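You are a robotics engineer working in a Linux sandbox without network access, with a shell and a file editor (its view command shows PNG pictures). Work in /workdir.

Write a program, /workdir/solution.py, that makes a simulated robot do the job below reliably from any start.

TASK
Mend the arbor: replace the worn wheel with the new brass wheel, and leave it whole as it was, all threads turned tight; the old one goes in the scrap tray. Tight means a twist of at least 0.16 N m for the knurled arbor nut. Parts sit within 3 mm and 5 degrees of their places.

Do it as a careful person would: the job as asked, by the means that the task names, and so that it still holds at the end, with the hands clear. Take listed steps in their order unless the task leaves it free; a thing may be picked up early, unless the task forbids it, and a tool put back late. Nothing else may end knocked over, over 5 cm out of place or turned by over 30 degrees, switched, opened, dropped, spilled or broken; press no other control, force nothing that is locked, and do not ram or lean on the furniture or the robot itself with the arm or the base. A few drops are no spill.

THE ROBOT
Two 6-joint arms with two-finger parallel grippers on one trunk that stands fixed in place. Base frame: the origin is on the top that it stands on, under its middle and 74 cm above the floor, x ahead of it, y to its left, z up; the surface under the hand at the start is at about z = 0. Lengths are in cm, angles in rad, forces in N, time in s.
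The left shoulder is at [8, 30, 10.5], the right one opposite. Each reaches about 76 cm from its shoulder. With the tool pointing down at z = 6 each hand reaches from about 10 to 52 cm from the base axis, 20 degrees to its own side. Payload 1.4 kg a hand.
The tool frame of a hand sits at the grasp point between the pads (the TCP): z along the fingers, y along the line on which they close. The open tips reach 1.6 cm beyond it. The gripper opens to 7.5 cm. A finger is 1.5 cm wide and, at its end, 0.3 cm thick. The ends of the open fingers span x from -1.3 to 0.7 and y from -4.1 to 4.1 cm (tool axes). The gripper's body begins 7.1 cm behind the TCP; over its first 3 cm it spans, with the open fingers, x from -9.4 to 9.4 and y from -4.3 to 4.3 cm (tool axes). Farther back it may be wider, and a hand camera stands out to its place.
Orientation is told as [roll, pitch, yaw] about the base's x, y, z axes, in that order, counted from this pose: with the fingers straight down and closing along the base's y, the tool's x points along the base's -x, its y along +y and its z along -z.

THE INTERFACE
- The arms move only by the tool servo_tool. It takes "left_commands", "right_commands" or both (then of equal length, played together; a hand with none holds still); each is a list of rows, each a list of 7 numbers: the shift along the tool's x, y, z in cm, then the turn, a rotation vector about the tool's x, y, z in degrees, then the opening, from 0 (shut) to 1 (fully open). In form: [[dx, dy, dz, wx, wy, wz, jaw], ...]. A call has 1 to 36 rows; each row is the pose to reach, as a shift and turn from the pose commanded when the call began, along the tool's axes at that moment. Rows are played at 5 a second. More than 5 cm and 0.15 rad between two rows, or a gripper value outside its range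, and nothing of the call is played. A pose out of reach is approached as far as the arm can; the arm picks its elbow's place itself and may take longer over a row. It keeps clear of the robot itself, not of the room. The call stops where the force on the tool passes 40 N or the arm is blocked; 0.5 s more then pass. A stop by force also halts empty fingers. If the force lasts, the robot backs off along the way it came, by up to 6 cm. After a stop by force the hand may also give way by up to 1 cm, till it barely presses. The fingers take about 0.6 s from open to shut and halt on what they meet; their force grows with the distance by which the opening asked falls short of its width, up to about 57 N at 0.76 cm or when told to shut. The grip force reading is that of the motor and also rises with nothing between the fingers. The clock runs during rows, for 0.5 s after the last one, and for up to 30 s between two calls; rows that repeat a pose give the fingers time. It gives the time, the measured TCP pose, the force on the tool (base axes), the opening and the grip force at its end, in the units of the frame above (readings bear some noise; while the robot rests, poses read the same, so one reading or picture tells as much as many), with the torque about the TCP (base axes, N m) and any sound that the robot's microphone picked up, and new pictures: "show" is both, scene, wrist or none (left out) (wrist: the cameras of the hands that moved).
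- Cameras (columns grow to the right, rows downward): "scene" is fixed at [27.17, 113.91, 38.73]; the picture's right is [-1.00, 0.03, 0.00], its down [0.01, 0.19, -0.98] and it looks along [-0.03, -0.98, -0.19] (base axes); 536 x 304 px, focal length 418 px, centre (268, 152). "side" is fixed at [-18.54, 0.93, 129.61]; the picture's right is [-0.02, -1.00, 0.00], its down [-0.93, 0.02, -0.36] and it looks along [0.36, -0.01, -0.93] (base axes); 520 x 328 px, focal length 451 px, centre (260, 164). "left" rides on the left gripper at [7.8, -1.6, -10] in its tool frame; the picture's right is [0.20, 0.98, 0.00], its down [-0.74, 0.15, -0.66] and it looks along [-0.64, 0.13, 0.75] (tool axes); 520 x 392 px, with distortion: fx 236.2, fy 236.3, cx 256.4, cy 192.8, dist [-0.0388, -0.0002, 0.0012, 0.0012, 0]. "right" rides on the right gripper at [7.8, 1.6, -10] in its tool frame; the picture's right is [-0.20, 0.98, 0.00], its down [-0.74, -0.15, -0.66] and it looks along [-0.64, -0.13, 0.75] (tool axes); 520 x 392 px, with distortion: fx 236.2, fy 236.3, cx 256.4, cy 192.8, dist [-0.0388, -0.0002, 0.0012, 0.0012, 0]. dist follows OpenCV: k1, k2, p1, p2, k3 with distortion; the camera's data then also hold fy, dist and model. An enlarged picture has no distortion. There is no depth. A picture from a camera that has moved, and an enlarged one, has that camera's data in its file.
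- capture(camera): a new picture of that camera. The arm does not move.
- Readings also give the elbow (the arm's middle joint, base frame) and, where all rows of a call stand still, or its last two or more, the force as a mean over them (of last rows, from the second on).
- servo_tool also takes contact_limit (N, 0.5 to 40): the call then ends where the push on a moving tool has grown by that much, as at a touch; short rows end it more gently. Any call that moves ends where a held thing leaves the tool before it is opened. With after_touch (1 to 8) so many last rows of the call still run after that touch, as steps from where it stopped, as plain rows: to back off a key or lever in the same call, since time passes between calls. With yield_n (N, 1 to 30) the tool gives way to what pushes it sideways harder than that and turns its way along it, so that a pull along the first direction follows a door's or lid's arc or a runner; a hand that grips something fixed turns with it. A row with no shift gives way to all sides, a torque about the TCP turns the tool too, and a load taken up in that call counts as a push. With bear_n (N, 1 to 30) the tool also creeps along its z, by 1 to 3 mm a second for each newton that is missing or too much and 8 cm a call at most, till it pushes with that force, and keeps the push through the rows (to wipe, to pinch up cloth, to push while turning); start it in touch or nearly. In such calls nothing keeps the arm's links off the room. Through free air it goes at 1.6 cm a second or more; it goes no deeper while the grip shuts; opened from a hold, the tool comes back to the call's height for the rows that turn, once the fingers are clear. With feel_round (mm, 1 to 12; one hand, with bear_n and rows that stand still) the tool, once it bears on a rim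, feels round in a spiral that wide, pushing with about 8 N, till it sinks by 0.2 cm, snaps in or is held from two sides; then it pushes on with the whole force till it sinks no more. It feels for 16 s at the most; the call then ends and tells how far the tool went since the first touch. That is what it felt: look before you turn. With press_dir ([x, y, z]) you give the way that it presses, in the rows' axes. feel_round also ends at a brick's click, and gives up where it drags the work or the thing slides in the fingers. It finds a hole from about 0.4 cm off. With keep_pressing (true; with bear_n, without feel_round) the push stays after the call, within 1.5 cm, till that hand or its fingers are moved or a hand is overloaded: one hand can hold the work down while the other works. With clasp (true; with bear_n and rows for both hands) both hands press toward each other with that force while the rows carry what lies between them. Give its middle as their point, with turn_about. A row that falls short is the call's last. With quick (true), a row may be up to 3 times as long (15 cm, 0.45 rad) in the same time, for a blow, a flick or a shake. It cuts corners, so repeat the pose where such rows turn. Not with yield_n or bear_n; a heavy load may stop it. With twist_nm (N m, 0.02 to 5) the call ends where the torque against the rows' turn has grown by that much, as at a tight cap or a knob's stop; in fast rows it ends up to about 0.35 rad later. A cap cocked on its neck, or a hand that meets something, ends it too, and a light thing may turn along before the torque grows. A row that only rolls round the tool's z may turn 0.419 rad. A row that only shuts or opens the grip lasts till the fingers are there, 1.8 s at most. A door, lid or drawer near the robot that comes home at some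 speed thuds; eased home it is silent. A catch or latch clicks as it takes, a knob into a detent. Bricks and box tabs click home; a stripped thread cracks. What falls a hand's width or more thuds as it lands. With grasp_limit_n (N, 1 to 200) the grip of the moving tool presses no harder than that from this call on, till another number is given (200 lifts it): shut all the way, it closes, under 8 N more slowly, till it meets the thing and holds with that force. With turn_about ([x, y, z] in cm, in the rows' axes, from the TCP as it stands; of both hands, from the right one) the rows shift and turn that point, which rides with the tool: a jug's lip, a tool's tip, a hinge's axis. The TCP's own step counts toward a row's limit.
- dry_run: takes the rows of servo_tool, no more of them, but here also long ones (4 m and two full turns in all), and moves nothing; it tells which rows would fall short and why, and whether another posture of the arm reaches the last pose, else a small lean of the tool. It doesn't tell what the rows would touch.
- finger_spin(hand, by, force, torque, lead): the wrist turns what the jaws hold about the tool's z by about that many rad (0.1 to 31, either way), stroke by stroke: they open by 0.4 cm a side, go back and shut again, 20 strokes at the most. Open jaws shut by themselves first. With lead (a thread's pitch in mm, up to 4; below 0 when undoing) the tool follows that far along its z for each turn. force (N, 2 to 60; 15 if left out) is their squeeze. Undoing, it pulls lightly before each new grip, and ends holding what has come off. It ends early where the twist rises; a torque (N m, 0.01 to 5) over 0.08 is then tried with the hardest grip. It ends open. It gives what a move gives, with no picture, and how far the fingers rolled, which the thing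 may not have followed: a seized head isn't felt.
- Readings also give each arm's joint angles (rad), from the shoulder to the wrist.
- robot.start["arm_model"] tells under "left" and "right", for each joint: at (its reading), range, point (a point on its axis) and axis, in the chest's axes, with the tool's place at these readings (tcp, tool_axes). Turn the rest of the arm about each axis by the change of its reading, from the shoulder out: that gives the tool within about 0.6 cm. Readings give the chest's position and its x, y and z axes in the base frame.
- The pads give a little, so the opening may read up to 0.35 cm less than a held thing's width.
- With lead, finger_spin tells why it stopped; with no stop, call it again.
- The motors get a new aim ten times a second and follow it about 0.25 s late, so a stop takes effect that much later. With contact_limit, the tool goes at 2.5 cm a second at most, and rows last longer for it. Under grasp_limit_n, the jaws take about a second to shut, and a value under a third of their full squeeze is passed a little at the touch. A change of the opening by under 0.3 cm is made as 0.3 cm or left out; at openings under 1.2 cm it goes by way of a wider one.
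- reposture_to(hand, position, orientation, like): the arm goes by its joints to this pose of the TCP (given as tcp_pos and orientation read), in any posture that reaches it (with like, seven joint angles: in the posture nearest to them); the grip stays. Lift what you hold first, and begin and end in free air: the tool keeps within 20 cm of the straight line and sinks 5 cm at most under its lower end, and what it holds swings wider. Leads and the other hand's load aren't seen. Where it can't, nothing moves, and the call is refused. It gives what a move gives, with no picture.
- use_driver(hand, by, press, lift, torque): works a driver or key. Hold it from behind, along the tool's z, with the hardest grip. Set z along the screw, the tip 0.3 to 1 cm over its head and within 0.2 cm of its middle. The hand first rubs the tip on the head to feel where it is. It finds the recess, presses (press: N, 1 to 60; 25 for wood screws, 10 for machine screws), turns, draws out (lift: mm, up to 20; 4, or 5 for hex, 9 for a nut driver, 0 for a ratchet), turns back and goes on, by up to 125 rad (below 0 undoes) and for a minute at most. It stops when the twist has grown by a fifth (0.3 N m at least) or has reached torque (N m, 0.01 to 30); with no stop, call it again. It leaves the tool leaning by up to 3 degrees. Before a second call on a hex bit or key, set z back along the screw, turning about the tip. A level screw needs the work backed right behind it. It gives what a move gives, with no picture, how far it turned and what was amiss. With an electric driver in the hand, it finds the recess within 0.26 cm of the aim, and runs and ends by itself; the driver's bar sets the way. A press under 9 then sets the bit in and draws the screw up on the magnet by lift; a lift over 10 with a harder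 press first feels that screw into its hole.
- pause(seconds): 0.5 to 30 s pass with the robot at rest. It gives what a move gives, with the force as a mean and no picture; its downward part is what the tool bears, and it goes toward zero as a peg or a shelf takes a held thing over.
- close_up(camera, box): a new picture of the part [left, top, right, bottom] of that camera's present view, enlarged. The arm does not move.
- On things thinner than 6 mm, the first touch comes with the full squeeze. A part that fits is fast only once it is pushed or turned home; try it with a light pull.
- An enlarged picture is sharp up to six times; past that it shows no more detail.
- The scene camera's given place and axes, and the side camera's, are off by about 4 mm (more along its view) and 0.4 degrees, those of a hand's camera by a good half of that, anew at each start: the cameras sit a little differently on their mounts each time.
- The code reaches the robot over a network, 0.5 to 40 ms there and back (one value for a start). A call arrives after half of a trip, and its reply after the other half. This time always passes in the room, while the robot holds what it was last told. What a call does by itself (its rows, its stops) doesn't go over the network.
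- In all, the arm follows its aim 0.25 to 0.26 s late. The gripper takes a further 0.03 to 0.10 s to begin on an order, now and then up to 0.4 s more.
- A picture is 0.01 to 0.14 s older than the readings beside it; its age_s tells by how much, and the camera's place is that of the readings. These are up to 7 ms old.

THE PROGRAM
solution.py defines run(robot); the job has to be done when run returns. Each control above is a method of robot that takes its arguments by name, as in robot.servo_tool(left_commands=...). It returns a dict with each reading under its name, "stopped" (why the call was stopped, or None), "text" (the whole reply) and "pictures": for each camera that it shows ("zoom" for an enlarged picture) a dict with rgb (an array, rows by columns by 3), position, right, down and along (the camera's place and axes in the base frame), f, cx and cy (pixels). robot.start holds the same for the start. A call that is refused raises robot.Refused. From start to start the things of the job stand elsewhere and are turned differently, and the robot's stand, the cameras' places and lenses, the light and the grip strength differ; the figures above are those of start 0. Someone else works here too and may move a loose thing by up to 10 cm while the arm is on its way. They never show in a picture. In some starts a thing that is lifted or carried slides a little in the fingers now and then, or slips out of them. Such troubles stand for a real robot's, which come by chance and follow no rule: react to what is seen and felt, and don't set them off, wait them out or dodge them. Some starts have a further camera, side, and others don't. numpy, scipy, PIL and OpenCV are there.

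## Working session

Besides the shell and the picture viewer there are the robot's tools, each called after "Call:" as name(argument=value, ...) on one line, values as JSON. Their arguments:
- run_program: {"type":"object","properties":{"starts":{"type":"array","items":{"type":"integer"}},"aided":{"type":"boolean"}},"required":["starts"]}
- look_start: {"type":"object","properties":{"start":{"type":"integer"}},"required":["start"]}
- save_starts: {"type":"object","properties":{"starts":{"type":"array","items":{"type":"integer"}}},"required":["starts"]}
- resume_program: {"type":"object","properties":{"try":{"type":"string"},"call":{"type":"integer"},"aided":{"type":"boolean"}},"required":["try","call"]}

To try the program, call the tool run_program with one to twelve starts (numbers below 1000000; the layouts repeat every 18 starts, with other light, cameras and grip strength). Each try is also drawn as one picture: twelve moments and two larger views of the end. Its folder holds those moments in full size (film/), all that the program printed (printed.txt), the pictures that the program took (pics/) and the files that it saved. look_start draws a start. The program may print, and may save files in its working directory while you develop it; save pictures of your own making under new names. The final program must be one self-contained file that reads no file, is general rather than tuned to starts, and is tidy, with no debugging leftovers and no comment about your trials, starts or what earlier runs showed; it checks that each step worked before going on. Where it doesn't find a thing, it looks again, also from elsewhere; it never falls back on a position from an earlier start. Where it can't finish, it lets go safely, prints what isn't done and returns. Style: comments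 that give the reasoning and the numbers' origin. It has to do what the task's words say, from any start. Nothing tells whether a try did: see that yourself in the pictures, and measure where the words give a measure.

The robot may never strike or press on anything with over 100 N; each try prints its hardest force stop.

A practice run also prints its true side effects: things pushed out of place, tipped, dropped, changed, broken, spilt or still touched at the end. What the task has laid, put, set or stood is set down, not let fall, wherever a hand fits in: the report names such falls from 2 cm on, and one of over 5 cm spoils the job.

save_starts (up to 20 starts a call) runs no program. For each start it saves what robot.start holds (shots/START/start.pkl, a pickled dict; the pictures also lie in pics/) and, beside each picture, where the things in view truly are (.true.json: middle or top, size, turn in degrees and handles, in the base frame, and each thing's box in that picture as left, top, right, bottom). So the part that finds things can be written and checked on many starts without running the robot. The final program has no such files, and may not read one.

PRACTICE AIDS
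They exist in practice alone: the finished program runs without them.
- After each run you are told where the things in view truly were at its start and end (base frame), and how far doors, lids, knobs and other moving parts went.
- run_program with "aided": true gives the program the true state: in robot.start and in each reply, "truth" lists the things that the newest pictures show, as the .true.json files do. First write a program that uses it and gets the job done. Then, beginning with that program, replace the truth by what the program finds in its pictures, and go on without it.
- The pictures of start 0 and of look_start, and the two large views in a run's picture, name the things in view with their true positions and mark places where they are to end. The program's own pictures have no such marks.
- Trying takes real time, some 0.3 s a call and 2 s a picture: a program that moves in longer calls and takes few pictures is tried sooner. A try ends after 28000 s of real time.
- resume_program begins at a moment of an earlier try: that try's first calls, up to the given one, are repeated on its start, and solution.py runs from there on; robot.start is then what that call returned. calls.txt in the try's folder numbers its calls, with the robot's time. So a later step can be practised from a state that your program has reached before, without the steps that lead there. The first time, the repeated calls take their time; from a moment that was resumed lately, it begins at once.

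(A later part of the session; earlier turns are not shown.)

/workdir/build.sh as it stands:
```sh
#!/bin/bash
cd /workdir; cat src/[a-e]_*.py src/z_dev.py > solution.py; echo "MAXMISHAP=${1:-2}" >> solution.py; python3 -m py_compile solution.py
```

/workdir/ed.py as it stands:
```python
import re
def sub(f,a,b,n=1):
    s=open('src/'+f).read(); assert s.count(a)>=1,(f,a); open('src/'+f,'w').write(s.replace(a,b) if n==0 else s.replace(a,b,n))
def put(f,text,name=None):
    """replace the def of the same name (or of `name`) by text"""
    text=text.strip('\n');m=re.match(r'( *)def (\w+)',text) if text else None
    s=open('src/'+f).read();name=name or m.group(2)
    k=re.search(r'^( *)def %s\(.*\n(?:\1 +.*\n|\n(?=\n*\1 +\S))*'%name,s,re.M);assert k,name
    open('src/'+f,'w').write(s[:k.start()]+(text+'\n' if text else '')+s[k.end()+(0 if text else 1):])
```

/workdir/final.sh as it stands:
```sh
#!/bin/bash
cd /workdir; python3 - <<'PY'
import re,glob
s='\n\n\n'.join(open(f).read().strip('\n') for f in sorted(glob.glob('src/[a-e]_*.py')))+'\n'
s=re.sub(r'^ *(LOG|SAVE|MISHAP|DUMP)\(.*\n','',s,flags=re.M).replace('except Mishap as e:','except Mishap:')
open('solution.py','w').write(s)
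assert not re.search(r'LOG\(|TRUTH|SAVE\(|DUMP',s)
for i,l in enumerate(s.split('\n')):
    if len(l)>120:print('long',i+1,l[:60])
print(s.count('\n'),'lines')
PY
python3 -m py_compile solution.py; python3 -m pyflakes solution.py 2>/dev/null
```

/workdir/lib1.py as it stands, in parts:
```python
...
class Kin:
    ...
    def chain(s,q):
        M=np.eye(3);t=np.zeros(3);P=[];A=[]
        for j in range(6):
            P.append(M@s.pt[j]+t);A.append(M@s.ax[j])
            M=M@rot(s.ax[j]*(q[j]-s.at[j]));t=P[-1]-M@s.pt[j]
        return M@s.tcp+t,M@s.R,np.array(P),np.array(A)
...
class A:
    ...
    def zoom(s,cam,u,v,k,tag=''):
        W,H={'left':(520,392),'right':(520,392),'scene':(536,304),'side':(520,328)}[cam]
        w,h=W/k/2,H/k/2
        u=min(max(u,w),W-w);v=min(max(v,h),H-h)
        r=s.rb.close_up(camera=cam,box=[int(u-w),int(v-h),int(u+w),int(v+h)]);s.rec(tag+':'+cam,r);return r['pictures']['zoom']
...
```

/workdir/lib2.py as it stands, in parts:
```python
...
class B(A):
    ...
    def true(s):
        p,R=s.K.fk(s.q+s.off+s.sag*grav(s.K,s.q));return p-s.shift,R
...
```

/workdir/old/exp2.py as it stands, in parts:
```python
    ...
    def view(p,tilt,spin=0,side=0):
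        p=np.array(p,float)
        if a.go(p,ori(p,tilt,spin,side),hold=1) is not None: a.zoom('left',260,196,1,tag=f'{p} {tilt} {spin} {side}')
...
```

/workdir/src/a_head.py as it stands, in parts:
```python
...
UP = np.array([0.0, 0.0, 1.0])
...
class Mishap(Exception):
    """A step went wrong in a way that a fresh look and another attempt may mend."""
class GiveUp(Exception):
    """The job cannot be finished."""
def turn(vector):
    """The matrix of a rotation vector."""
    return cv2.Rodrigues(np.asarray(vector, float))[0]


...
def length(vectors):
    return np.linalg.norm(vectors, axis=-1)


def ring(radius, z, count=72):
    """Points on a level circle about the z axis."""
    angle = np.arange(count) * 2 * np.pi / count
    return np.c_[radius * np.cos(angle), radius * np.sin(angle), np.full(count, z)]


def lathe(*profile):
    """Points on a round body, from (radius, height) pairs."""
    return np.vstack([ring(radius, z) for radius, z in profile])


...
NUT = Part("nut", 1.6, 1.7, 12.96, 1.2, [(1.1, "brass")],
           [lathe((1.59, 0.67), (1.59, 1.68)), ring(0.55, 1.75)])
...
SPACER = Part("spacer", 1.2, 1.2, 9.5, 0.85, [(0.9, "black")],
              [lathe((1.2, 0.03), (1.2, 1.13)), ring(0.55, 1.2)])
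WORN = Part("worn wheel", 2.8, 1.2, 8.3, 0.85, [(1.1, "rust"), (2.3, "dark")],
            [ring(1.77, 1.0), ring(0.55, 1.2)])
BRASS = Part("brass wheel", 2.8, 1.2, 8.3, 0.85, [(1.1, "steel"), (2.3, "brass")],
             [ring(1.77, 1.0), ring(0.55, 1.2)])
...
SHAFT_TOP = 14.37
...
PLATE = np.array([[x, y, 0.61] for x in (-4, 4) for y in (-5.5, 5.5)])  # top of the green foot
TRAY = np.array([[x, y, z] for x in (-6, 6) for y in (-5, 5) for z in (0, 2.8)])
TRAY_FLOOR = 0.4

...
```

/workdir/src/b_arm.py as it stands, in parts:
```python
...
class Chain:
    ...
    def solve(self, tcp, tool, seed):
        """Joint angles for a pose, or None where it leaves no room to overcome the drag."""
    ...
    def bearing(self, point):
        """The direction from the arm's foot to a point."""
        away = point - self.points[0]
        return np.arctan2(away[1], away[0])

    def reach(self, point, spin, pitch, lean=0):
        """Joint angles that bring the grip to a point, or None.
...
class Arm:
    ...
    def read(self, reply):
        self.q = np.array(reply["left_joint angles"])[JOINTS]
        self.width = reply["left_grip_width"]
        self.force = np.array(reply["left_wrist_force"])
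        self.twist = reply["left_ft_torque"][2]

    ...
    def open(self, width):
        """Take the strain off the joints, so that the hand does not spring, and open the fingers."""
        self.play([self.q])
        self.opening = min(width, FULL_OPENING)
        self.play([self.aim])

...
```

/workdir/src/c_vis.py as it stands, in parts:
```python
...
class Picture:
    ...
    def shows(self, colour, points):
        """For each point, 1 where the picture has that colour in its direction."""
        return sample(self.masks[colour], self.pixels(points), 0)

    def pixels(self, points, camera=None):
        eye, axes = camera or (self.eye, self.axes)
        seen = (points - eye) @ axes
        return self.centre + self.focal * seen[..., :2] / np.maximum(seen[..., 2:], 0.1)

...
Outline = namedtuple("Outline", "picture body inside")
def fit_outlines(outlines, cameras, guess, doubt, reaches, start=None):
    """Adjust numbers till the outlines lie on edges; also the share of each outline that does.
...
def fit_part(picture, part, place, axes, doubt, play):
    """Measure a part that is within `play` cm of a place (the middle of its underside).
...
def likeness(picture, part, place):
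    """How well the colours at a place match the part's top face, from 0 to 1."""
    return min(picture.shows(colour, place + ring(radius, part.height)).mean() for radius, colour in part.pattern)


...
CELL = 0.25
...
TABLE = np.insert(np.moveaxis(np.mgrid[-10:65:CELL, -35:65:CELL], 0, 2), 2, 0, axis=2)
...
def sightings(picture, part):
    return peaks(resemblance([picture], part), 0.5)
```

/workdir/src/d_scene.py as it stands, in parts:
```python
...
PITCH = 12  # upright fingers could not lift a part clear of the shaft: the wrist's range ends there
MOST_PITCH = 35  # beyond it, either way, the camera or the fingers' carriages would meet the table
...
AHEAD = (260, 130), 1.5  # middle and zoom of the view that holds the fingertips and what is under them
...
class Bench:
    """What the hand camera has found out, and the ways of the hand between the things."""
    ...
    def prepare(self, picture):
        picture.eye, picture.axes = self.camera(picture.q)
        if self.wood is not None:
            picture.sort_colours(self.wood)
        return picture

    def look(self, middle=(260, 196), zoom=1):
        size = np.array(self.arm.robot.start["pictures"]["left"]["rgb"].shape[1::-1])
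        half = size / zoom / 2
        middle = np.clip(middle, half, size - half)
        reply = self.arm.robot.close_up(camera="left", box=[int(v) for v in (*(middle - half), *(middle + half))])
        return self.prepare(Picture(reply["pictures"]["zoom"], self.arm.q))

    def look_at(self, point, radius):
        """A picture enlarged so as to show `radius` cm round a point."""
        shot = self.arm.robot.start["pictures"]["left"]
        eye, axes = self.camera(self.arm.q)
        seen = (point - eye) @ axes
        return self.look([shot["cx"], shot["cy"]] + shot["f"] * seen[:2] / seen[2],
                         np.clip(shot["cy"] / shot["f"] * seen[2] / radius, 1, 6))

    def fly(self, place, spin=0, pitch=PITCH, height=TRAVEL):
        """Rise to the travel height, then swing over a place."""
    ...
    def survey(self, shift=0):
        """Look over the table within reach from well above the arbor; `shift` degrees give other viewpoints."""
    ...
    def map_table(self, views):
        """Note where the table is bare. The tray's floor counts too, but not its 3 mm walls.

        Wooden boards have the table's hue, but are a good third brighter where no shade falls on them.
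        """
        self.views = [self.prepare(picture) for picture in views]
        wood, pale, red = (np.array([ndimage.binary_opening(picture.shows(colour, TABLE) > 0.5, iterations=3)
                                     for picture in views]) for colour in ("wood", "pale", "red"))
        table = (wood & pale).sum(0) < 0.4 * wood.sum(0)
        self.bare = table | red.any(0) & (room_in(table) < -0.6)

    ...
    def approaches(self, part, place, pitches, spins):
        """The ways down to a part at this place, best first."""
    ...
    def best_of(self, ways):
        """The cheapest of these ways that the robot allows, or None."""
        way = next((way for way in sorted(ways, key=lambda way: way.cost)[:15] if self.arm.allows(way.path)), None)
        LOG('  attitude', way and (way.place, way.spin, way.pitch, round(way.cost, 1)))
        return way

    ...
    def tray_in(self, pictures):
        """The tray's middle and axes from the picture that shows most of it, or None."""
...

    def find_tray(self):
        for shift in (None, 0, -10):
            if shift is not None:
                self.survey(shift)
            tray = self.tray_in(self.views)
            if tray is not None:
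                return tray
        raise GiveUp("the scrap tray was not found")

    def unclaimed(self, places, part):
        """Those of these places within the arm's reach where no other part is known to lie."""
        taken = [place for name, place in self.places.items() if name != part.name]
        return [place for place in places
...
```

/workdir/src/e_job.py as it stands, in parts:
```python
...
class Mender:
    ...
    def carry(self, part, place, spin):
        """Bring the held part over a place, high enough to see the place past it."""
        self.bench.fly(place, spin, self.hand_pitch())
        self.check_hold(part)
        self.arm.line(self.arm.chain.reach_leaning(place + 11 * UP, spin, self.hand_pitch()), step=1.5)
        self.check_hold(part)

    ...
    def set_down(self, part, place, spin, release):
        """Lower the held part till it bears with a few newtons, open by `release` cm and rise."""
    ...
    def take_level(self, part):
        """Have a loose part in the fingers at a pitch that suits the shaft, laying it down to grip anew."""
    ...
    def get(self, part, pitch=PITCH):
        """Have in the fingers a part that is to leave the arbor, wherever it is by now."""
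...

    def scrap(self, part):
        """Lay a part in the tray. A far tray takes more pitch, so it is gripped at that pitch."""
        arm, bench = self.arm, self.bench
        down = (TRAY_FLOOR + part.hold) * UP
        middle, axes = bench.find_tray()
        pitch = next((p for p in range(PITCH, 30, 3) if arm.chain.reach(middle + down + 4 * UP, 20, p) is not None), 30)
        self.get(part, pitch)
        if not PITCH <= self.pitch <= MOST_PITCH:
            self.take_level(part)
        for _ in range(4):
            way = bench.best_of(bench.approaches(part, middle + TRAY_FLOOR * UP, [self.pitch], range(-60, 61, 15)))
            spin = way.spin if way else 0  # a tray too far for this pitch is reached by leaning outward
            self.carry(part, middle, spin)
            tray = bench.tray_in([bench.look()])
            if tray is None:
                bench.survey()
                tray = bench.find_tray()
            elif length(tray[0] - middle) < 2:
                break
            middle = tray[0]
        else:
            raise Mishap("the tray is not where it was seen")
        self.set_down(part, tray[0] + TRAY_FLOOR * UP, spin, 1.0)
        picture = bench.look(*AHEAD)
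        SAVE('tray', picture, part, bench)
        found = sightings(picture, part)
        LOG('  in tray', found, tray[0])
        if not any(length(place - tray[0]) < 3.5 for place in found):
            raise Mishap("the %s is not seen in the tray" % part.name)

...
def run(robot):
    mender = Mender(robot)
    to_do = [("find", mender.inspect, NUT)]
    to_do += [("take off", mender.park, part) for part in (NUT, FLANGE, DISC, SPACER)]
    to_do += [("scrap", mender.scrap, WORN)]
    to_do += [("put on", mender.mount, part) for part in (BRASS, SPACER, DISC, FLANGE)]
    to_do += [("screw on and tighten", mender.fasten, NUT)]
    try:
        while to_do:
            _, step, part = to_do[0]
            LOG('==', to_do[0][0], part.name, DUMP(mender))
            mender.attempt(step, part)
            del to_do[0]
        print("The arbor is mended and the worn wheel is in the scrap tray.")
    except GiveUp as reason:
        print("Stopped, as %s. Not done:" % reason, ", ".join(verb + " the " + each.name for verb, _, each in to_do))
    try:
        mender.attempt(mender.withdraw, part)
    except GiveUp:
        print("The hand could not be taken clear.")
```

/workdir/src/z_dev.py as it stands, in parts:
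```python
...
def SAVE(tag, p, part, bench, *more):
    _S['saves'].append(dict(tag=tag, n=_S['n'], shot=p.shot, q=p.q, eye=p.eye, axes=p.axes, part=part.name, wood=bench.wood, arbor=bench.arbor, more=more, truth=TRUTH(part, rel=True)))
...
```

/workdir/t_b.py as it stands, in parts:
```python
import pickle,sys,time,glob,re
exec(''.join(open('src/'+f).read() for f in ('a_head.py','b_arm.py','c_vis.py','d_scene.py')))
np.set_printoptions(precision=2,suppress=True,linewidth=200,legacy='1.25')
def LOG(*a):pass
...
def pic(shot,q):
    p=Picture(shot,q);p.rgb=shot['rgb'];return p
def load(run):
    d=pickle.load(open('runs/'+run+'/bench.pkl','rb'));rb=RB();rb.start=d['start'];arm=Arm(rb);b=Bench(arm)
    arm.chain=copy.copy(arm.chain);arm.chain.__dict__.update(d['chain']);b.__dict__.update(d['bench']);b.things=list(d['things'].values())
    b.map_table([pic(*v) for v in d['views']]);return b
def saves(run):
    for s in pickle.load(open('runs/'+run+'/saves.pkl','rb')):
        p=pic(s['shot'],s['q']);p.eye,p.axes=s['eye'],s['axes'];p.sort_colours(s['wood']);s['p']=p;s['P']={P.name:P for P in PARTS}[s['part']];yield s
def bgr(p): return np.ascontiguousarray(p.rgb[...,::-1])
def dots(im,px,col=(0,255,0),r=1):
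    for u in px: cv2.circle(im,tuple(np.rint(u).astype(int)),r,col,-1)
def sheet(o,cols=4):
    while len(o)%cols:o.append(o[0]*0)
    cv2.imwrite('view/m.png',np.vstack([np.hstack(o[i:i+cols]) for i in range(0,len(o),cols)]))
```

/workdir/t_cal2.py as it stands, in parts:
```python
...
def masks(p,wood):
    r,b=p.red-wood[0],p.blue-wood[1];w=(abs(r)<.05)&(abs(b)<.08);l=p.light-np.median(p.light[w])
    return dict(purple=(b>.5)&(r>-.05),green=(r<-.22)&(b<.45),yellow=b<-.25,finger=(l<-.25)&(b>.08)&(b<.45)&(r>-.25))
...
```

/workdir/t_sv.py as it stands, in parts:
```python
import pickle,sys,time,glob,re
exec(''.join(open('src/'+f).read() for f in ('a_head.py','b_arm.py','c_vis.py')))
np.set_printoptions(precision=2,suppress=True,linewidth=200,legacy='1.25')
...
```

```bash
cd /workdir && for r in runs/023_start{18,19,21,25,27,30,34} runs/019_start{10,5} runs/021_start15; do echo $r; grep -E " tray |set worn" $r/log.txt | sed 's/array//g' | cut -c1-130; done
```

```text
runs/023_start18
216/419s   tray [ 31.44 -14.69   1.26] [([0.66]), ([0.16])] 150.4375
237/451s   tray [ 31.96 -14.57   1.25] [([0.41]), ([0.33])] 145.4375
240/457s   set worn wheel [-0.21  0.3   0.14] [ 3.7 -7.3  4.8] T[ 32.2 -14.    0.4] y-83 t0
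244/461s   in tray [([ 31.75, -14.5 ,   0.  ])] [ 31.96 -14.57   0.  ]
runs/023_start19
217/422s   tray [ 25.83 -10.04   1.65] [([0.37]), ([0.41])] 143.5625
239/456s   tray [26.35 -9.52  1.66] [([0.38]), ([0.53])] 110.1875
242/461s   set worn wheel [-0.17  0.16  0.1 ] [ 1.5 -4.4  8.2] T[25.2 -9.4  0.4] y-58 t1
246/465s   in tray [([26.25, -9.5 ,  0.  ])] [26.35 -9.52  0.  ]
runs/023_start21
252/449s   tray [ 36.07 -17.74   1.96] [([0.43]), ([0.65])] 157.25
274/484s   tray [ 36.1  -17.22   1.99] [([0.11]), ([0.55])] 133.75
277/489s   set worn wheel [-0.08  0.14  0.32] [ 4.1 -6.4  3.6] T[ 35.3 -16.3   0.4] y-89 t1
281/493s   in tray [([ 36.75, -17.5 ,   0.  ])] [ 36.1  -17.22   0.  ]
runs/023_start25
216/421s   tray [21.76 -7.27  1.57] [([0.93]), ([0.47])] 152.75
238/455s   tray [22.02 -6.67  1.58] [([0.61]), ([0.31])] 116.375
241/460s   set worn wheel [-0.13  0.31  0.03] [-0.2 -1.9  6.2] T[21.9 -6.3  0.4] y-179 t1
245/464s   in tray [([21.75, -6.75,  0.  ])] [22.02 -6.67  0.  ]
runs/023_start27
230/455s   tray [17.89 -9.    1.86] [([0.42]), ([0.58])] 143.6875
252/488s   tray [17.6  -8.75  1.86] [([0.28]), ([0.62])] 117.625
255/494s   set worn wheel [-0.04  0.31  0.03] [ 0.2 -0.2  4.2] T[18.  -8.1  0.4] y-156 t1
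259/498s   in tray [([17.75, -8.75,  0.  ])] [17.6  -8.75  0.  ]
runs/023_start30
214/424s   tray [26.97 -9.63  1.99] [([0.21]), ([0.3])] 142.9375
236/458s   tray [26.16 -9.59  1.92] [([0.09]), ([0.57])] 113.125
239/463s   set worn wheel [-0.11  0.29  0.35] [ 1.6 -4.   5.3] T[26.3 -9.5  0.5] y-162 t2
243/467s   in tray [([26. , -9.5,  0. ])] [26.16 -9.59  0.  ]
runs/023_start34
218/423s   tray [20.79 -9.78  1.08] [([0.51]), ([0.4])] 142.5625
240/455s   tray [21.5  -9.78  1.11] [([0.42]), ([0.31])] 116.5
243/460s   set worn wheel [-0.22  0.41  0.17] [ 1.7 -3.4  8.7] T[20.7 -9.5  0.4] y-93 t0
247/465s   in tray [([21.5, -9.5,  0. ])] [21.5  -9.78  0.  ]
runs/019_start10
201/384s   tray [30.57 -7.72  1.12] [([0.27]), ([0.15])] 148.125
223/418s   tray [30.66 -7.29  1.07] [([0.5]), ([0.36])] 124.375
226/423s   set worn wheel [-0.16  0.14  0.14] [ 1.8 -3.1  6.9] T[31.4 -6.3  0.4] y-107 t0
230/428s   in tray [([30.75, -7.25,  0.  ])] [30.66 -7.29  0.  ]
runs/019_start5
199/380s   tray [ 31.3  -15.65   1.11] [([0.52]), ([0.37])] 157.0625
220/412s   tray [ 32.46 -17.48   2.68] [([0.29]), ([0.35])] 145.125
224/418s   tray [ 31.53 -15.6    1.14] [([0.37]), ([0.09])] 137.75
229/423s   tray [ 32.33 -17.55   2.67] [([0.31]), ([0.32])] 147.5625
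233/428s   tray [ 31.38 -16.07   1.15] [([0.31]), ([0.09])] 144.875
236/433s   set worn wheel [-0.3   0.47  0.29] [ 4.6 -6.7  4.5] T[ 32.4 -15.    0.4] y-98 t1
240/437s   in tray [([ 31.25, -15.75,   0.  ])] [ 31.38 -16.07   0.  ]
runs/021_start15
199/387s   tray [30.96 -6.34  1.31] [([0.31]), ([0.26])] 149.125
217/415s   tray ways [(0.2, 15), (0.3, 30), (1.8, 0), (3.8, 45), (3.9, 60), (9.2, -60), (10.3, -30), (10.4, -45), (11.5, -15)] 15 
221/420s   tray [31.29 -6.01  1.3 ] [([0.51]), ([0.36])] 120.1875
224/425s   set worn wheel [-0.11  0.21  0.17] [-0.9 -1.3  4.6] T[32.3 -5.2  0.4] y-90 t1
228/430s   in tray [([31.5, -6. ,  0. ])] [31.29 -6.01  0.  ]
```

```bash
cd /workdir && ls runs/019_start5/pics | sed -n '60,75p' | tr '\n' ' '; cat > t_tray.py <<'E'
from t_b import *
o=[]
for r in sys.argv[1:]:
    b=load(r);mid,ax=b.tray_in(b.views)
    p=max(b.views,key=lambda p:(p.shows('red',TABLE+1.5*UP)>.5).sum())
    n=[int(l.split('/')[0]) for l in open('runs/%s/log.txt'%r) if '  tray [' in l][1]
    f=[f for f in sorted(glob.glob('runs/%s/pics/*.png'%r))];
    s=[s for s in saves(r) if s['tag']=='tray'][0]
    for p in (p,s['p']):
        im=bgr(p).copy();e=p.masks['red']^ndimage.binary_erosion(p.masks['red']);im[e]=(0,255,255);px=p.pixels(mid+TRAY@ax.T);dots(im,px,r=2)
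        c=px.mean(0);h=int(np.abs(px-c).max()*1.15);im=cv2.resize(cv2.getRectSubPix(im,(2*h,2*h),tuple(map(float,c))),(300,300));o.append(im)
sheet(o,4)
E
python3 t_tray.py 023_start{18,19,30,34} 021_start15 022_start5
```

```text
257_zoom.png 262_zoom.json 262_zoom.png 267_zoom.json 267_zoom.png 271_zoom.json 271_zoom.png 278_zoom.json 278_zoom.png 286_zoom.json 286_zoom.png 296_zoom.json 296_zoom.png 298_zoom.json 298_zoom.png 311_zoom.json Traceback (most recent call last):
  File "/workdir/t_tray.py", line 6, in <module>
    n=[int(l.split('/')[0]) for l in open('runs/%s/log.txt'%r) if '  tray [' in l][1]
      ~~~~~~~~~~~~~~~~~~~~~~~~~~~~~~~~~~~~~~~~~~~~~~~~~~~~~~~~~~~~~~~~~~~~~~~~~~~~^^^
IndexError: list index out of range
```

```bash
cd /workdir && sed -i '/n=\[int/d;/f=\[f for/d' t_tray.py && python3 t_tray.py 023_start{18,19,30,34,21} 021_start15 && echo ok
```

```text
ok
```

View /workdir/view/m.png

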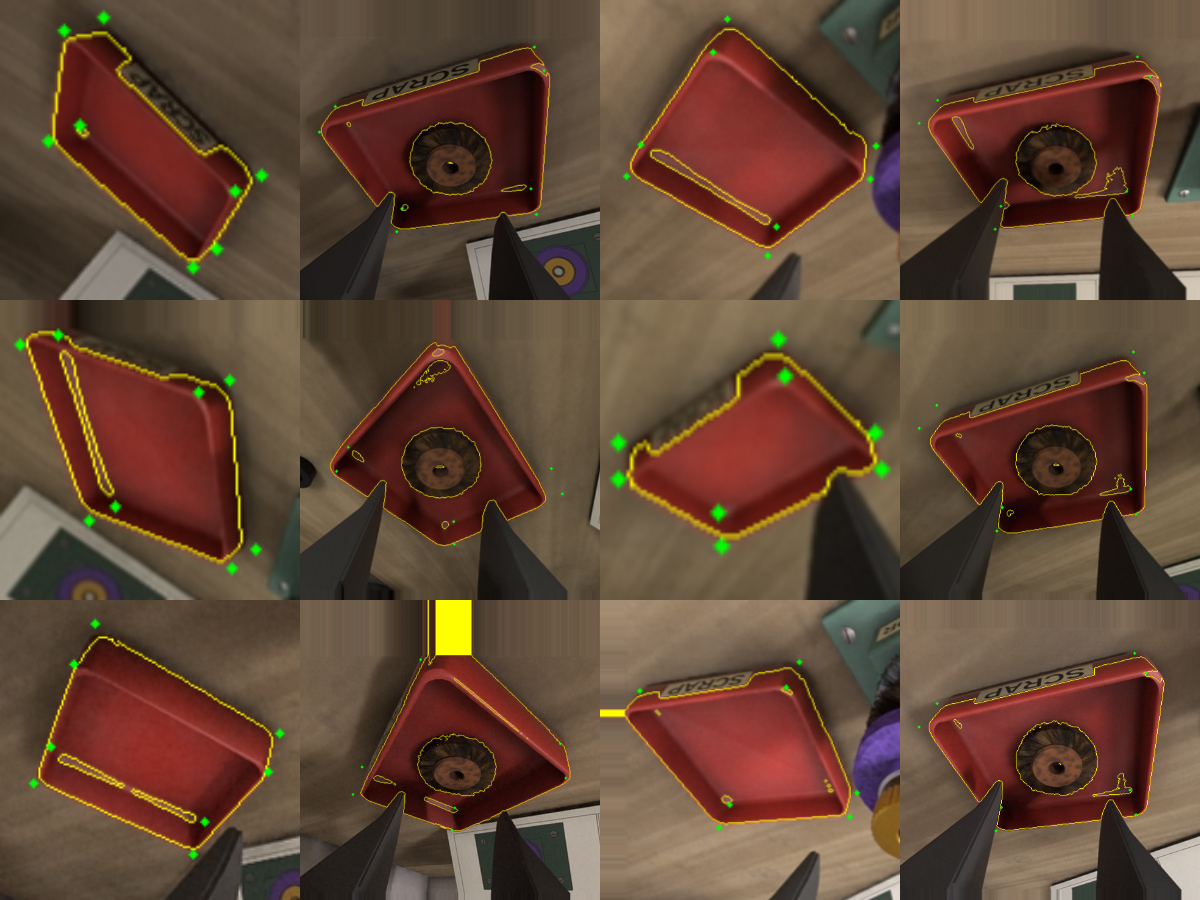

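```bash
cd /workdir && python3 - <<'E'
from ed import *
put('d_scene.py','''
    def tray_in(self, picture):
        """The middle of the tray, if this picture shows it; else None."""
        blobs, count = ndimage.label(picture.shows("red", TABLE + 1.5 * UP) > 0.5)
        patch = max((TABLE[blobs == blob + 1] for blob in range(count)), key=len, default=[])
        if len(patch) * CELL ** 2 < 70:  # of its 120 square cm
            return None

        def cameras(x):
            return [(turn(-x[2] * UP) @ (picture.eye - np.r_[x[:2], 0]), turn(-x[2] * UP) @ picture.axes)]

        middle, _, angle = cv2.minAreaRect(patch[:, :2].astype(np.float32))
        fits = [fit_outlines([Outline(picture, TRAY, picture.masks["red"])], cameras,
                             np.r_[middle, np.radians(angle + quarter)], np.array([3, 3, 0.5]), (20, 12, 6, 3))
                for quarter in (0, 90)]
        x, share = max(fits, key=lambda fit: fit[1][0])
        LOG('  tray', x, [f[1] for f in fits], len(patch) * CELL ** 2)
        return np.r_[x[:2], 0] if share[0] > 0.25 else None  # its label and the hand hide up to half
''')
put('d_scene.py','''
    def find_tray(self):
        """The middle of the tray, from the picture that shows it largest; new ones are taken if need be."""
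        for shift in (None, 0, -10):
            if shift is not None:
                self.survey(shift)
            for picture in sorted(self.views, key=lambda picture: -picture.masks["red"].sum()):
                middle = self.tray_in(picture)
                if middle is not None:
                    return middle
        raise GiveUp("the scrap tray was not found")
''')
E
cat > t_tray2.py <<'E'
from t_b import *
import t_b,json
L=[];t_b.LOG=lambda *a:L.append(a);D=[]
for r in sys.argv[1:]:
    b=load(r);p=max(b.views,key=lambda p:p.masks['red'].sum());s=[s for s in saves(r) if s['tag']=='tray'][0]
    D+=[p,s['p']]
for hx,hy,rr,h,lo in [(6,5,.01,2.8,0),(6,5,.9,2.8,0),(6,5,.7,2.8,0),(6,5,1.2,2.8,0),(6,5,.9,2.7,.15),(5.95,4.95,.9,2.75,.1),(6.05,5.05,.9,2.7,.1),(6,5,.9,2.5,.1)]:
    t_b.TRAY=np.vstack([lathe((rr,lo),(rr,h))[::6]+[x,y,0] for x in(-hx+rr,hx-rr) for y in(-hy+rr,hy-rr)]);L.clear()
    for p in D:b.tray_in(p)
    S=np.array([np.ravel(l[2]) for l in L]);print(hx,hy,rr,h,lo,len(S),S.max(1).mean().round(2),S.max(1),S.min(1).max())
E
python3 t_tray2.py 023_start{18,19,30,34,21} 021_start15
```

```text
6 5 0.01 2.8 0 12 0.41 [0.48 0.41 0.27 0.37 0.27 0.58 0.31 0.39 0.65 0.44 0.43 0.35] 0.4594594594594595
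6 5 0.9 2.8 0 12 0.43 [0.6  0.41 0.22 0.37 0.29 0.53 0.29 0.37 0.76 0.48 0.47 0.35] 0.4631578947368421
6 5 0.7 2.8 0 12 0.42 [0.6  0.42 0.25 0.38 0.27 0.57 0.28 0.37 0.71 0.38 0.51 0.36] 0.4583333333333333
6 5 1.2 2.8 0 12 0.41 [0.62 0.19 0.23 0.35 0.28 0.54 0.28 0.37 0.79 0.39 0.5  0.34] 0.46808510638297873
6 5 0.9 2.7 0.15 12 0.48 [0.87 0.33 0.25 0.38 0.3  0.44 0.31 0.38 0.94 0.31 0.68 0.5 ] 0.4631578947368421
5.95 4.95 0.9 2.75 0.1 12 0.49 [0.88 0.27 0.23 0.39 0.31 0.4  0.52 0.39 0.93 0.33 0.67 0.51] 0.4631578947368421
6.05 5.05 0.9 2.7 0.1 12 0.46 [0.71 0.45 0.24 0.39 0.29 0.55 0.27 0.38 0.8  0.36 0.56 0.46] 0.4631578947368421
6 5 0.9 2.5 0.1 12 0.52 [0.86 0.51 0.23 0.49 0.29 0.39 0.55 0.55 0.85 0.33 0.69 0.51] 0.44680851063829785
```

```bash
cd /workdir && python3 - <<'E'
import glob,json
S=set()
for f in glob.glob('shots/*/pics/*.true.json')+glob.glob('shots/*/*.true.json'):
    d=json.load(open(f))
    for t in (d if isinstance(d,list) else d.get('things',[])):
        if 'scrap' in t['name']:S.add((t['name'],str(t.get('size'))))
print(S)
E
cat > t_tray3.py <<'E'
from t_b import *
for r in sys.argv[1:]:
    b=load(r);P=sorted(b.views,key=lambda p:-p.masks['red'].sum())[:5]+[s['p'] for s in saves(r) if s['tag']=='tray']
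    import t_b;L=[];t_b.LOG=lambda *a:L.append(a);b.find_tray();x0=L[0][1]
    T=[t for t in b.things if t['name']=='scrap' or t['name']=='scrap tray'][0]
    def cost(v):
        c=0
        for p in P:
            pts=np.vstack([ring(.9,z,12)+[x*(v[3]-.9-d),y*(v[4]-.9-d),0] for x in(-1,1) for y in(-1,1) for z,d in((0,v[6]),(v[5],0))])@turn(v[2]*UP).T+[*v[:2],0]
            A=cv2.convexHull(p.pixels(pts).astype(np.float32));i=cv2.intersectConvexConvex(A,p.H)[0];c+=1-i/(cv2.contourArea(A)+cv2.contourArea(p.H)-i)
        return c/len(P)
    for p in P:
        l,n=ndimage.label(p.masks['red']);p.H=cv2.convexHull(np.argwhere(l==1+np.argmax(np.bincount(l.ravel())[1:]))[:,::-1].astype(np.float32))
    from scipy.optimize import minimize
    m=minimize(cost,[*x0[:2],np.radians(T['yaw']),6,5,2.8,0],method='Powell');print(r,m.x,round(m.fun,3),x0)
E
python3 t_tray3.py 023_start{18,19,30,34,21} 021_start15
```

```text
{('scrap', '[11.4, 9.4]'), ('scrap tray', '[12.0, 10.0, 2.8]')}
023_start18 [ 30.94 -14.24  -1.88   6.     5.02   2.88   0.6 ] 0.136 [ 30.9  -14.73   1.26]
023_start19 [25.81 -9.66 -1.49  5.95  5.03  2.71  0.25] 0.19 [25.68 -9.78  1.66]
023_start30 [26.37 -9.38 -1.22  5.69  4.92  3.24  0.32] 0.109 [26.41 -9.74  1.92]
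023_start34 [20.94 -9.25 -2.    5.79  4.82  3.23  0.46] 0.092 [20.12 -8.66  2.69]
023_start21 [ 35.85 -16.97  -1.16   5.89   4.9    3.13   0.63] 0.06 [ 36.07 -17.74   1.96]
021_start15 [30.71 -5.52 -1.84  6.04  5.01  3.05  0.67] 0.141 [32.36 -7.54  2.86]
```

```bash
cd /workdir && cat runs/023_start18/pics/$(ls runs/023_start18/pics | grep json | sed -n 40p) | tr -d ' \n'; echo; ls runs/023_start18/pics | grep -E "^2[34].*png"; cat > t_tray4.py <<'E'
from t_b import *
import json
def raw(b,r,n):
    j=json.load(open('runs/%s/pics/%03d_zoom.json'%(r,n)));j['rgb']=cv2.imread('runs/%s/pics/%03d_zoom.png'%(r,n))[...,::-1]
    m=Bench(b.arm).mount;tool=Rotation.from_matrix(np.array([j['right'],j['down'],j['along']]).T@m[1].T).as_matrix();tcp=j['position']-tool@m[0]
    ch=b.arm.nominal;be=ch.bearing(tcp);q=ch.solve(tcp,tool,ch.zero+[-be,0,0,0,0,0]);return b.prepare(pic(j,q))
def rect(P):
    m=np.any([p.shows('red',TABLE+2.8*UP)>.5 for p in P],0)&~np.any([ndimage.binary_opening(p.shows('wood',TABLE+2.8*UP)>.5,iterations=3) for p in P],0)
    l,n=ndimage.label(m);pt=max((TABLE[l==k+1] for k in range(n)),key=len);c,s,a=cv2.minAreaRect(pt[:,:2].astype(np.float32));return np.r_[c,sorted(s),len(pt)*CELL**2].round(1)
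if __name__=='__main__':
  o=[]
  for r in sys.argv[1:]:
    b=load(r);n=[int(l.split('/')[0]) for l in open('runs/%s/log.txt'%r) if '  tray [' in l][1]
    p=raw(b,r,n);print(r,rect(b.views),rect([p]));o.append(cv2.resize(bgr(p),(320,240)))
  sheet(o)
E
python3 t_tray4.py 023_start{18,19,30,34,21} 021_start15 023_start{25,27}
```

```text
{"position":[16.93,22.54,13.94],"right":[0.2406,0.9702,-0.0261],"down":[0.592,-0.1254,0.7961],"along":[0.7692,-0.207,-0.6046],"f":467.8,"cx":259.4,"cy":312.9,"age_s":0.02}
230_zoom.png
247_zoom.pngTraceback (most recent call last):
  File "/workdir/t_tray4.py", line 14, in <module>
    p=raw(b,r,n);print(r,rect(b.views),rect([p]));o.append(cv2.resize(bgr(p),(320,240)))
  File "/workdir/t_tray4.py", line 4, in raw
    j=json.load(open('runs/%s/pics/%03d_zoom.json'%(r,n)));j['rgb']=cv2.imread('runs/%s/pics/%03d_zoom.png'%(r,n))[...,::-1]
                ~~~~^^^^^^^^^^^^^^^^^^^^^^^^^^^^^^^^^^^^^
FileNotFoundError: [Errno 2] No such file or directory: 'runs/023_start18/pics/237_zoom.json'
```

```bash
cd /workdir && python3 - <<'E'
s=open('t_tray4.py').read()
s=s.replace("n=[int(l.split('/')[0]) for l in open('runs/%s/log.txt'%r) if '  tray [' in l][1]","S=[s for s in saves(r) if s['tag']=='tray'][0]['shot']['position'];F=sorted(glob.glob('runs/%s/pics/*zoom.json'%r));k=np.argmin([length(np.subtract(json.load(open(f))['position'],S)) for f in F]);n=int(F[k-1].split('/')[-1][:3])")
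open('t_tray4.py','w').write(s)
E
python3 t_tray4.py 023_start{18,19,30,34,21} 021_start15 023_start{25,27}
```

```text
023_start18 [ 30.7 -14.1  11.   12.8 131.4] [ 31.3 -14.3  10.8  12.2 124.1]
023_start19 [ 25.7  -9.2  10.1  13.3 129.3] [25.6 -9.5 10.3 12.1 95.4]
023_start30 [ 26.3  -8.9  10.1  13.8 132.8] [26.4 -9.4 10.2 12.2 97.7]
023_start34 [ 20.9  -9.5  10.5  12.7 128. ] [ 20.9  -9.4  10.4  12.1 100.8]
023_start21 [ 35.7 -16.6  10.2  14.  136.5] [ 35.8 -17.   10.3  12.8 110.5]
021_start15 [ 30.6  -5.7  10.6  12.3 124.8] [ 30.6  -5.8  10.4  12.2 103.4]
023_start25 [ 21.9  -6.5  10.2  13.  130.2] [ 22.   -6.6  10.   12.2 100.8]
023_start27 [ 17.6  -8.4  10.2  13.3 131.6] [ 17.6  -8.6  10.1  12.2 101.6]
```

```bash
cd /workdir && python3 - <<'E'
from ed import *
put('d_scene.py','',name='tray_in')
put('d_scene.py','''
    def find_tray(self):
        """The middle of the tray, from the pictures at hand or else from new ones."""
        for shift in (None, 0, -10):
            if shift is not None:
                self.survey(shift)
            middle = tray_in(self.views)
            if middle is not None:
                return middle
        raise GiveUp("the scrap tray was not found")
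''')
open('src/c_vis.py','a').write('''
def tray_in(pictures):
    """The middle of the tray, or None: at the rim's height, what shows red and never table has its size."""
    red, wood = (np.any([picture.covers(colour, TRAY_RIM) for picture in pictures], 0) for colour in ("red", "wood"))
    blobs, count = ndimage.label(red & ~wood)
    for blob in range(1, count + 1):
        middle, size, _ = cv2.minAreaRect(TABLE[blobs == blob, :2].astype(np.float32))
        excess = np.sort(size) - TRAY_SIZE  # the hand may hide an edge, and the outer walls add to it
        LOG('  tray', np.array(middle), excess) if excess.min() > -5 else 0
        if excess.min() > -1.5 and excess.max() < 4.5:
            return np.r_[middle, 0]
    return None
''')
sub('c_vis.py','''    def pixels(self, points''','''    def covers(self, colour, z=0):
        """A map of where the level at height z shows this colour, in patches at least 1.5 cm wide."""
        return ndimage.binary_opening(self.shows(colour, TABLE + z * UP) > 0.5, iterations=3)

    def pixels(self, points''')
sub('d_scene.py','''        wood, pale, red = (np.array([ndimage.binary_opening(picture.shows(colour, TABLE) > 0.5, iterations=3)
                                     for picture in views]) for colour in ("wood", "pale", "red"))
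''','''        wood, pale, red = (np.array([view.covers(colour) for view in views]) for colour in ("wood", "pale", "red"))
''')
sub('a_head.py','''TRAY = np.array([[x, y, z] for x in (-6, 6) for y in (-5, 5) for z in (0, 2.8)])
TRAY_FLOOR = 0.4''','''TRAY_SIZE, TRAY_RIM, TRAY_FLOOR = (10, 12), 2.8, 0.4''')
put('e_job.py','''
    def scrap(self, part):
        """Lay a part in the tray. A far tray takes more pitch, so it is gripped at that pitch."""
        bench = self.bench
        above = bench.find_tray() + (TRAY_FLOOR + part.hold + 4) * UP
        self.get(part, next((p for p in range(PITCH, 30, 3) if self.arm.chain.reach(above, 20, p) is not None), 30))
        if not PITCH <= self.pitch <= MOST_PITCH:
            self.take_level(part)
        tray = bench.find_tray()
        for _ in range(4):
            way = bench.best_of(bench.approaches(part, tray + TRAY_FLOOR * UP, [self.pitch], range(-60, 61, 15)))
            spin = way.spin if way else 0  # a tray too far for this pitch is reached by leaning outward
            self.carry(part, tray, spin)
            expected, tray = tray, tray_in([bench.look()])
            if tray is None:
                bench.survey()
                tray = bench.find_tray()
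                self.carry(part, tray, spin)
            if length(tray - expected) < 2:
                break
        else:
            raise Mishap("the tray is not where it was seen")
        self.set_down(part, tray + TRAY_FLOOR * UP, spin, 1.0)
        picture = bench.look(*AHEAD)
        SAVE('tray', picture, part, bench)
        LOG('  in tray', sightings(picture, part), tray)
        if not any(length(place - tray) < 3.5 for place in sightings(picture, part)):
            raise Mishap("the %s is not seen in the tray" % part.name)
''')
s=open('t_tray4.py').read().replace('rect(b.views),rect([p])','tray_in(b.views),tray_in([p]),np.array([l[2] for l in L[-2:]]).ravel()').replace("  o=[]","  o=[];import t_b;L=[];t_b.LOG=lambda *a:L.append(a)");open('t_tray4.py','w').write(s)
E
python3 t_tray4.py 023_start{18,19,30,34,21} 021_start15 023_start{25,27} 021_start{13,14,17,7}
```

```text
023_start18 [ 30.73 -14.08   0.  ] [ 31.2  -14.31   0.  ] [1.03 0.76 0.64 0.24]
023_start19 [25.7  -9.18  0.  ] None [ 0.14  1.33 -1.64  0.18]
023_start30 [26.26 -8.94  0.  ] [26.46 -9.45  0.  ] [0.1  1.82 0.21 0.13]
023_start34 [20.92 -9.48  0.  ] [20.85 -9.43  0.  ] [0.46 0.66 0.4  0.07]
023_start21 [ 35.72 -16.56   0.  ] [ 35.78 -17.07   0.  ] [0.21 2.02 0.36 0.74]
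021_start15 [30.58 -5.66  0.  ] [30.65 -5.79  0.  ] [0.63 0.28 0.41 0.16]
023_start25 [21.88 -6.5   0.  ] [22.   -6.62  0.  ] [0.25 1.   0.   0.25]
023_start27 [17.59 -8.37  0.  ] [17.57 -8.55  0.  ] [0.22 1.33 0.13 0.23]
021_start13 [23.1 -8.   0. ] [23.12 -8.63  0.  ] [0.32 1.93 0.43 0.24]
021_start14 [28.58 -9.7   0.  ] [28.66 -9.83  0.  ] [1.18 0.59 0.3  0.09]
021_start17 [ 21.5 -10.    0. ] None [ 0.    1.   -1.22 -2.05]
021_start7 [21.62 -6.5   0.  ] [21.88 -6.62  0.  ] [ 0.25  1.    0.25 -0.25]
```

```bash
cd /workdir && python3 - <<'E'
from ed import *
sub('c_vis.py','''    red, wood = (np.any([picture.covers(colour, TRAY_RIM) for picture in pictures], 0) for colour in ("red", "wood"))
''','''    red = np.any([picture.shows("red", TABLE + TRAY_RIM * UP) > 0.5 for picture in pictures], 0)
    wood = np.any([picture.covers("wood", TRAY_RIM) for picture in pictures], 0)
''')
E
python3 t_tray4.py 023_start{18,19,30,34,21} 021_start15 023_start{25,27} 021_start{13,14,17,7}
```

```text
023_start18 [ 30.73 -14.08   0.  ] [ 31.25 -14.31   0.  ] [1.03 0.76 0.78 0.23]
023_start19 [25.7  -9.18  0.  ] [25.64 -9.48  0.  ] [0.14 1.33 0.3  0.15]
023_start30 [26.26 -8.94  0.  ] [26.44 -9.45  0.  ] [0.1  1.82 0.22 0.19]
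023_start34 [20.91 -9.49  0.  ] [20.91 -9.42  0.  ] [0.46 0.66 0.39 0.1 ]
023_start21 [ 35.73 -16.58   0.  ] [ 35.78 -17.04   0.  ] [0.21 2.05 0.34 0.84]
021_start15 [30.58 -5.66  0.  ] [30.65 -5.79  0.  ] [0.63 0.28 0.41 0.16]
023_start25 [21.88 -6.5   0.  ] [22.   -6.62  0.  ] [0.25 1.   0.   0.25]
023_start27 [17.59 -8.37  0.  ] [17.57 -8.55  0.  ] [0.22 1.33 0.13 0.23]
021_start13 [23.1 -8.   0. ] [23.12 -8.63  0.  ] [0.32 1.93 0.43 0.24]
021_start14 [28.58 -9.7   0.  ] [28.75 -9.86  0.  ] [1.18 0.59 0.51 0.09]
021_start17 [ 21.5 -10.    0. ] [ 21.62 -10.12   0.  ] [0.   1.   0.25 0.25]
021_start7 [21.62 -6.5   0.  ] [21.88 -6.62  0.  ] [ 0.25  1.    0.25 -0.25]
```

View /workdir/view/m.png

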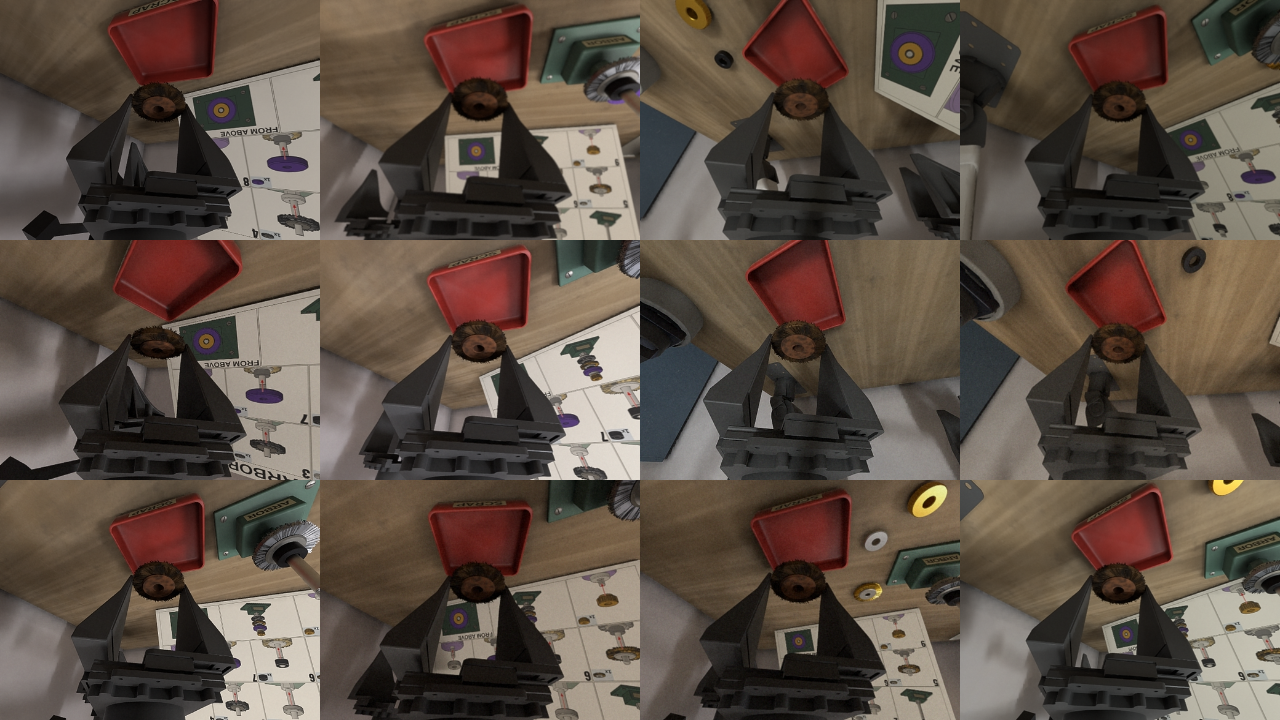

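```bash
cd /workdir && cat > t_sp.py <<'E'
from t_b import *
R=[];o=[]
for r in sorted(sum([glob.glob('runs/%s_*'%x) for x in sys.argv[1:]],[])):
  try:S=list(saves(r[5:]))
  except FileNotFoundError:continue
  for s in S:
    P=s['P'];p=s['p']
    if s['tag']=='shaft' and P.seat<10:
        A=s['arbor'];l=[likeness(p,SPACER,A+z*UP) for z in np.arange(9.5,SHAFT_TOP,.3)]
        f=fit_part(p,SPACER,A+9.5*UP,np.eye(3),[.03,.03,.5,.003,.003],.2)
        R.append((P is SPACER and l[0]>.3,l[0],max(l),likeness(p,WORN,A+8.3*UP),likeness(p,BRASS,A+8.3*UP),f[0][2],f[2][0]))
R=np.array(R)
for k in(1,0):print(k,(R[:,0]==k).sum(),'\n',np.percentile(R[R[:,0]==k,1:],[0,10,50,90,100],axis=0))
E
python3 t_sp.py 017 019 021 022 023
```

```text
1 59 
 [[0.74 0.74 0.   0.   9.42 0.8 ]
 [0.77 0.77 0.   0.   9.46 0.85]
 [0.79 0.79 0.39 0.03 9.5  0.89]
 [0.86 0.86 0.49 0.06 9.52 0.95]
 [0.88 0.88 0.5  0.1  9.57 0.97]]
0 71 
 [[0.   0.01 0.   0.   9.08 0.26]
 [0.   0.02 0.   0.   9.15 0.3 ]
 [0.   0.04 0.74 0.   9.34 0.42]
 [0.07 0.09 0.89 0.86 9.92 0.56]
 [0.26 0.26 0.9  0.88 9.96 0.74]]
```

```bash
cd /workdir && python3 - <<'E'
from ed import *
sub('e_job.py','''        picture = bench.look(*AHEAD)
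        SAVE('tray', picture, part, bench)
        LOG('  in tray', sightings(picture, part), tray)
        if not any(length(place - tray) < 3.5 for place in sightings(picture, part)):
            raise Mishap("the %s is not seen in the tray" % part.name)
''','''        bench.places[part.name] = tray
        if not self.sees_in_tray(part):
            raise Mishap("the %s is not seen in the tray" % part.name)

    def sees_in_tray(self, part):
        """Whether the part lies about where it was laid, with the tray's red on all sides."""
        laid = self.bench.places[part.name]
        picture = self.bench.look_at(laid, 8)
        SAVE('tray', picture, part, self.bench)
        LOG('  in tray', laid, [(place, picture.shows("red", place + ring(part.radius + 0.9, part.height)).mean()) for place in sightings(picture, part)])
        return any(picture.shows("red", place + ring(part.radius + 0.9, part.height)).mean() > 0.5
                   for place in sightings(picture, part) if length(place - laid) < 3.5)

    def keep_scrapped(self, part):
        """Look whether the part still is in the tray, from where the fingers do not hide it; if not, mend that."""
        bench = self.bench
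        if part.name in bench.places:
            outward = bench.places[part.name] - bench.foot
            bench.fly(bench.foot + 0.8 * outward)
            if self.sees_in_tray(part):
                return
        self.take_level(part)
        self.scrap(part)
''')
sub('e_job.py','''mender.fasten, NUT)]
''','''mender.fasten, NUT), ("check on", mender.keep_scrapped, WORN)]
''')
E
./final.sh; ./build.sh 6
```

```text
1370 lines
```

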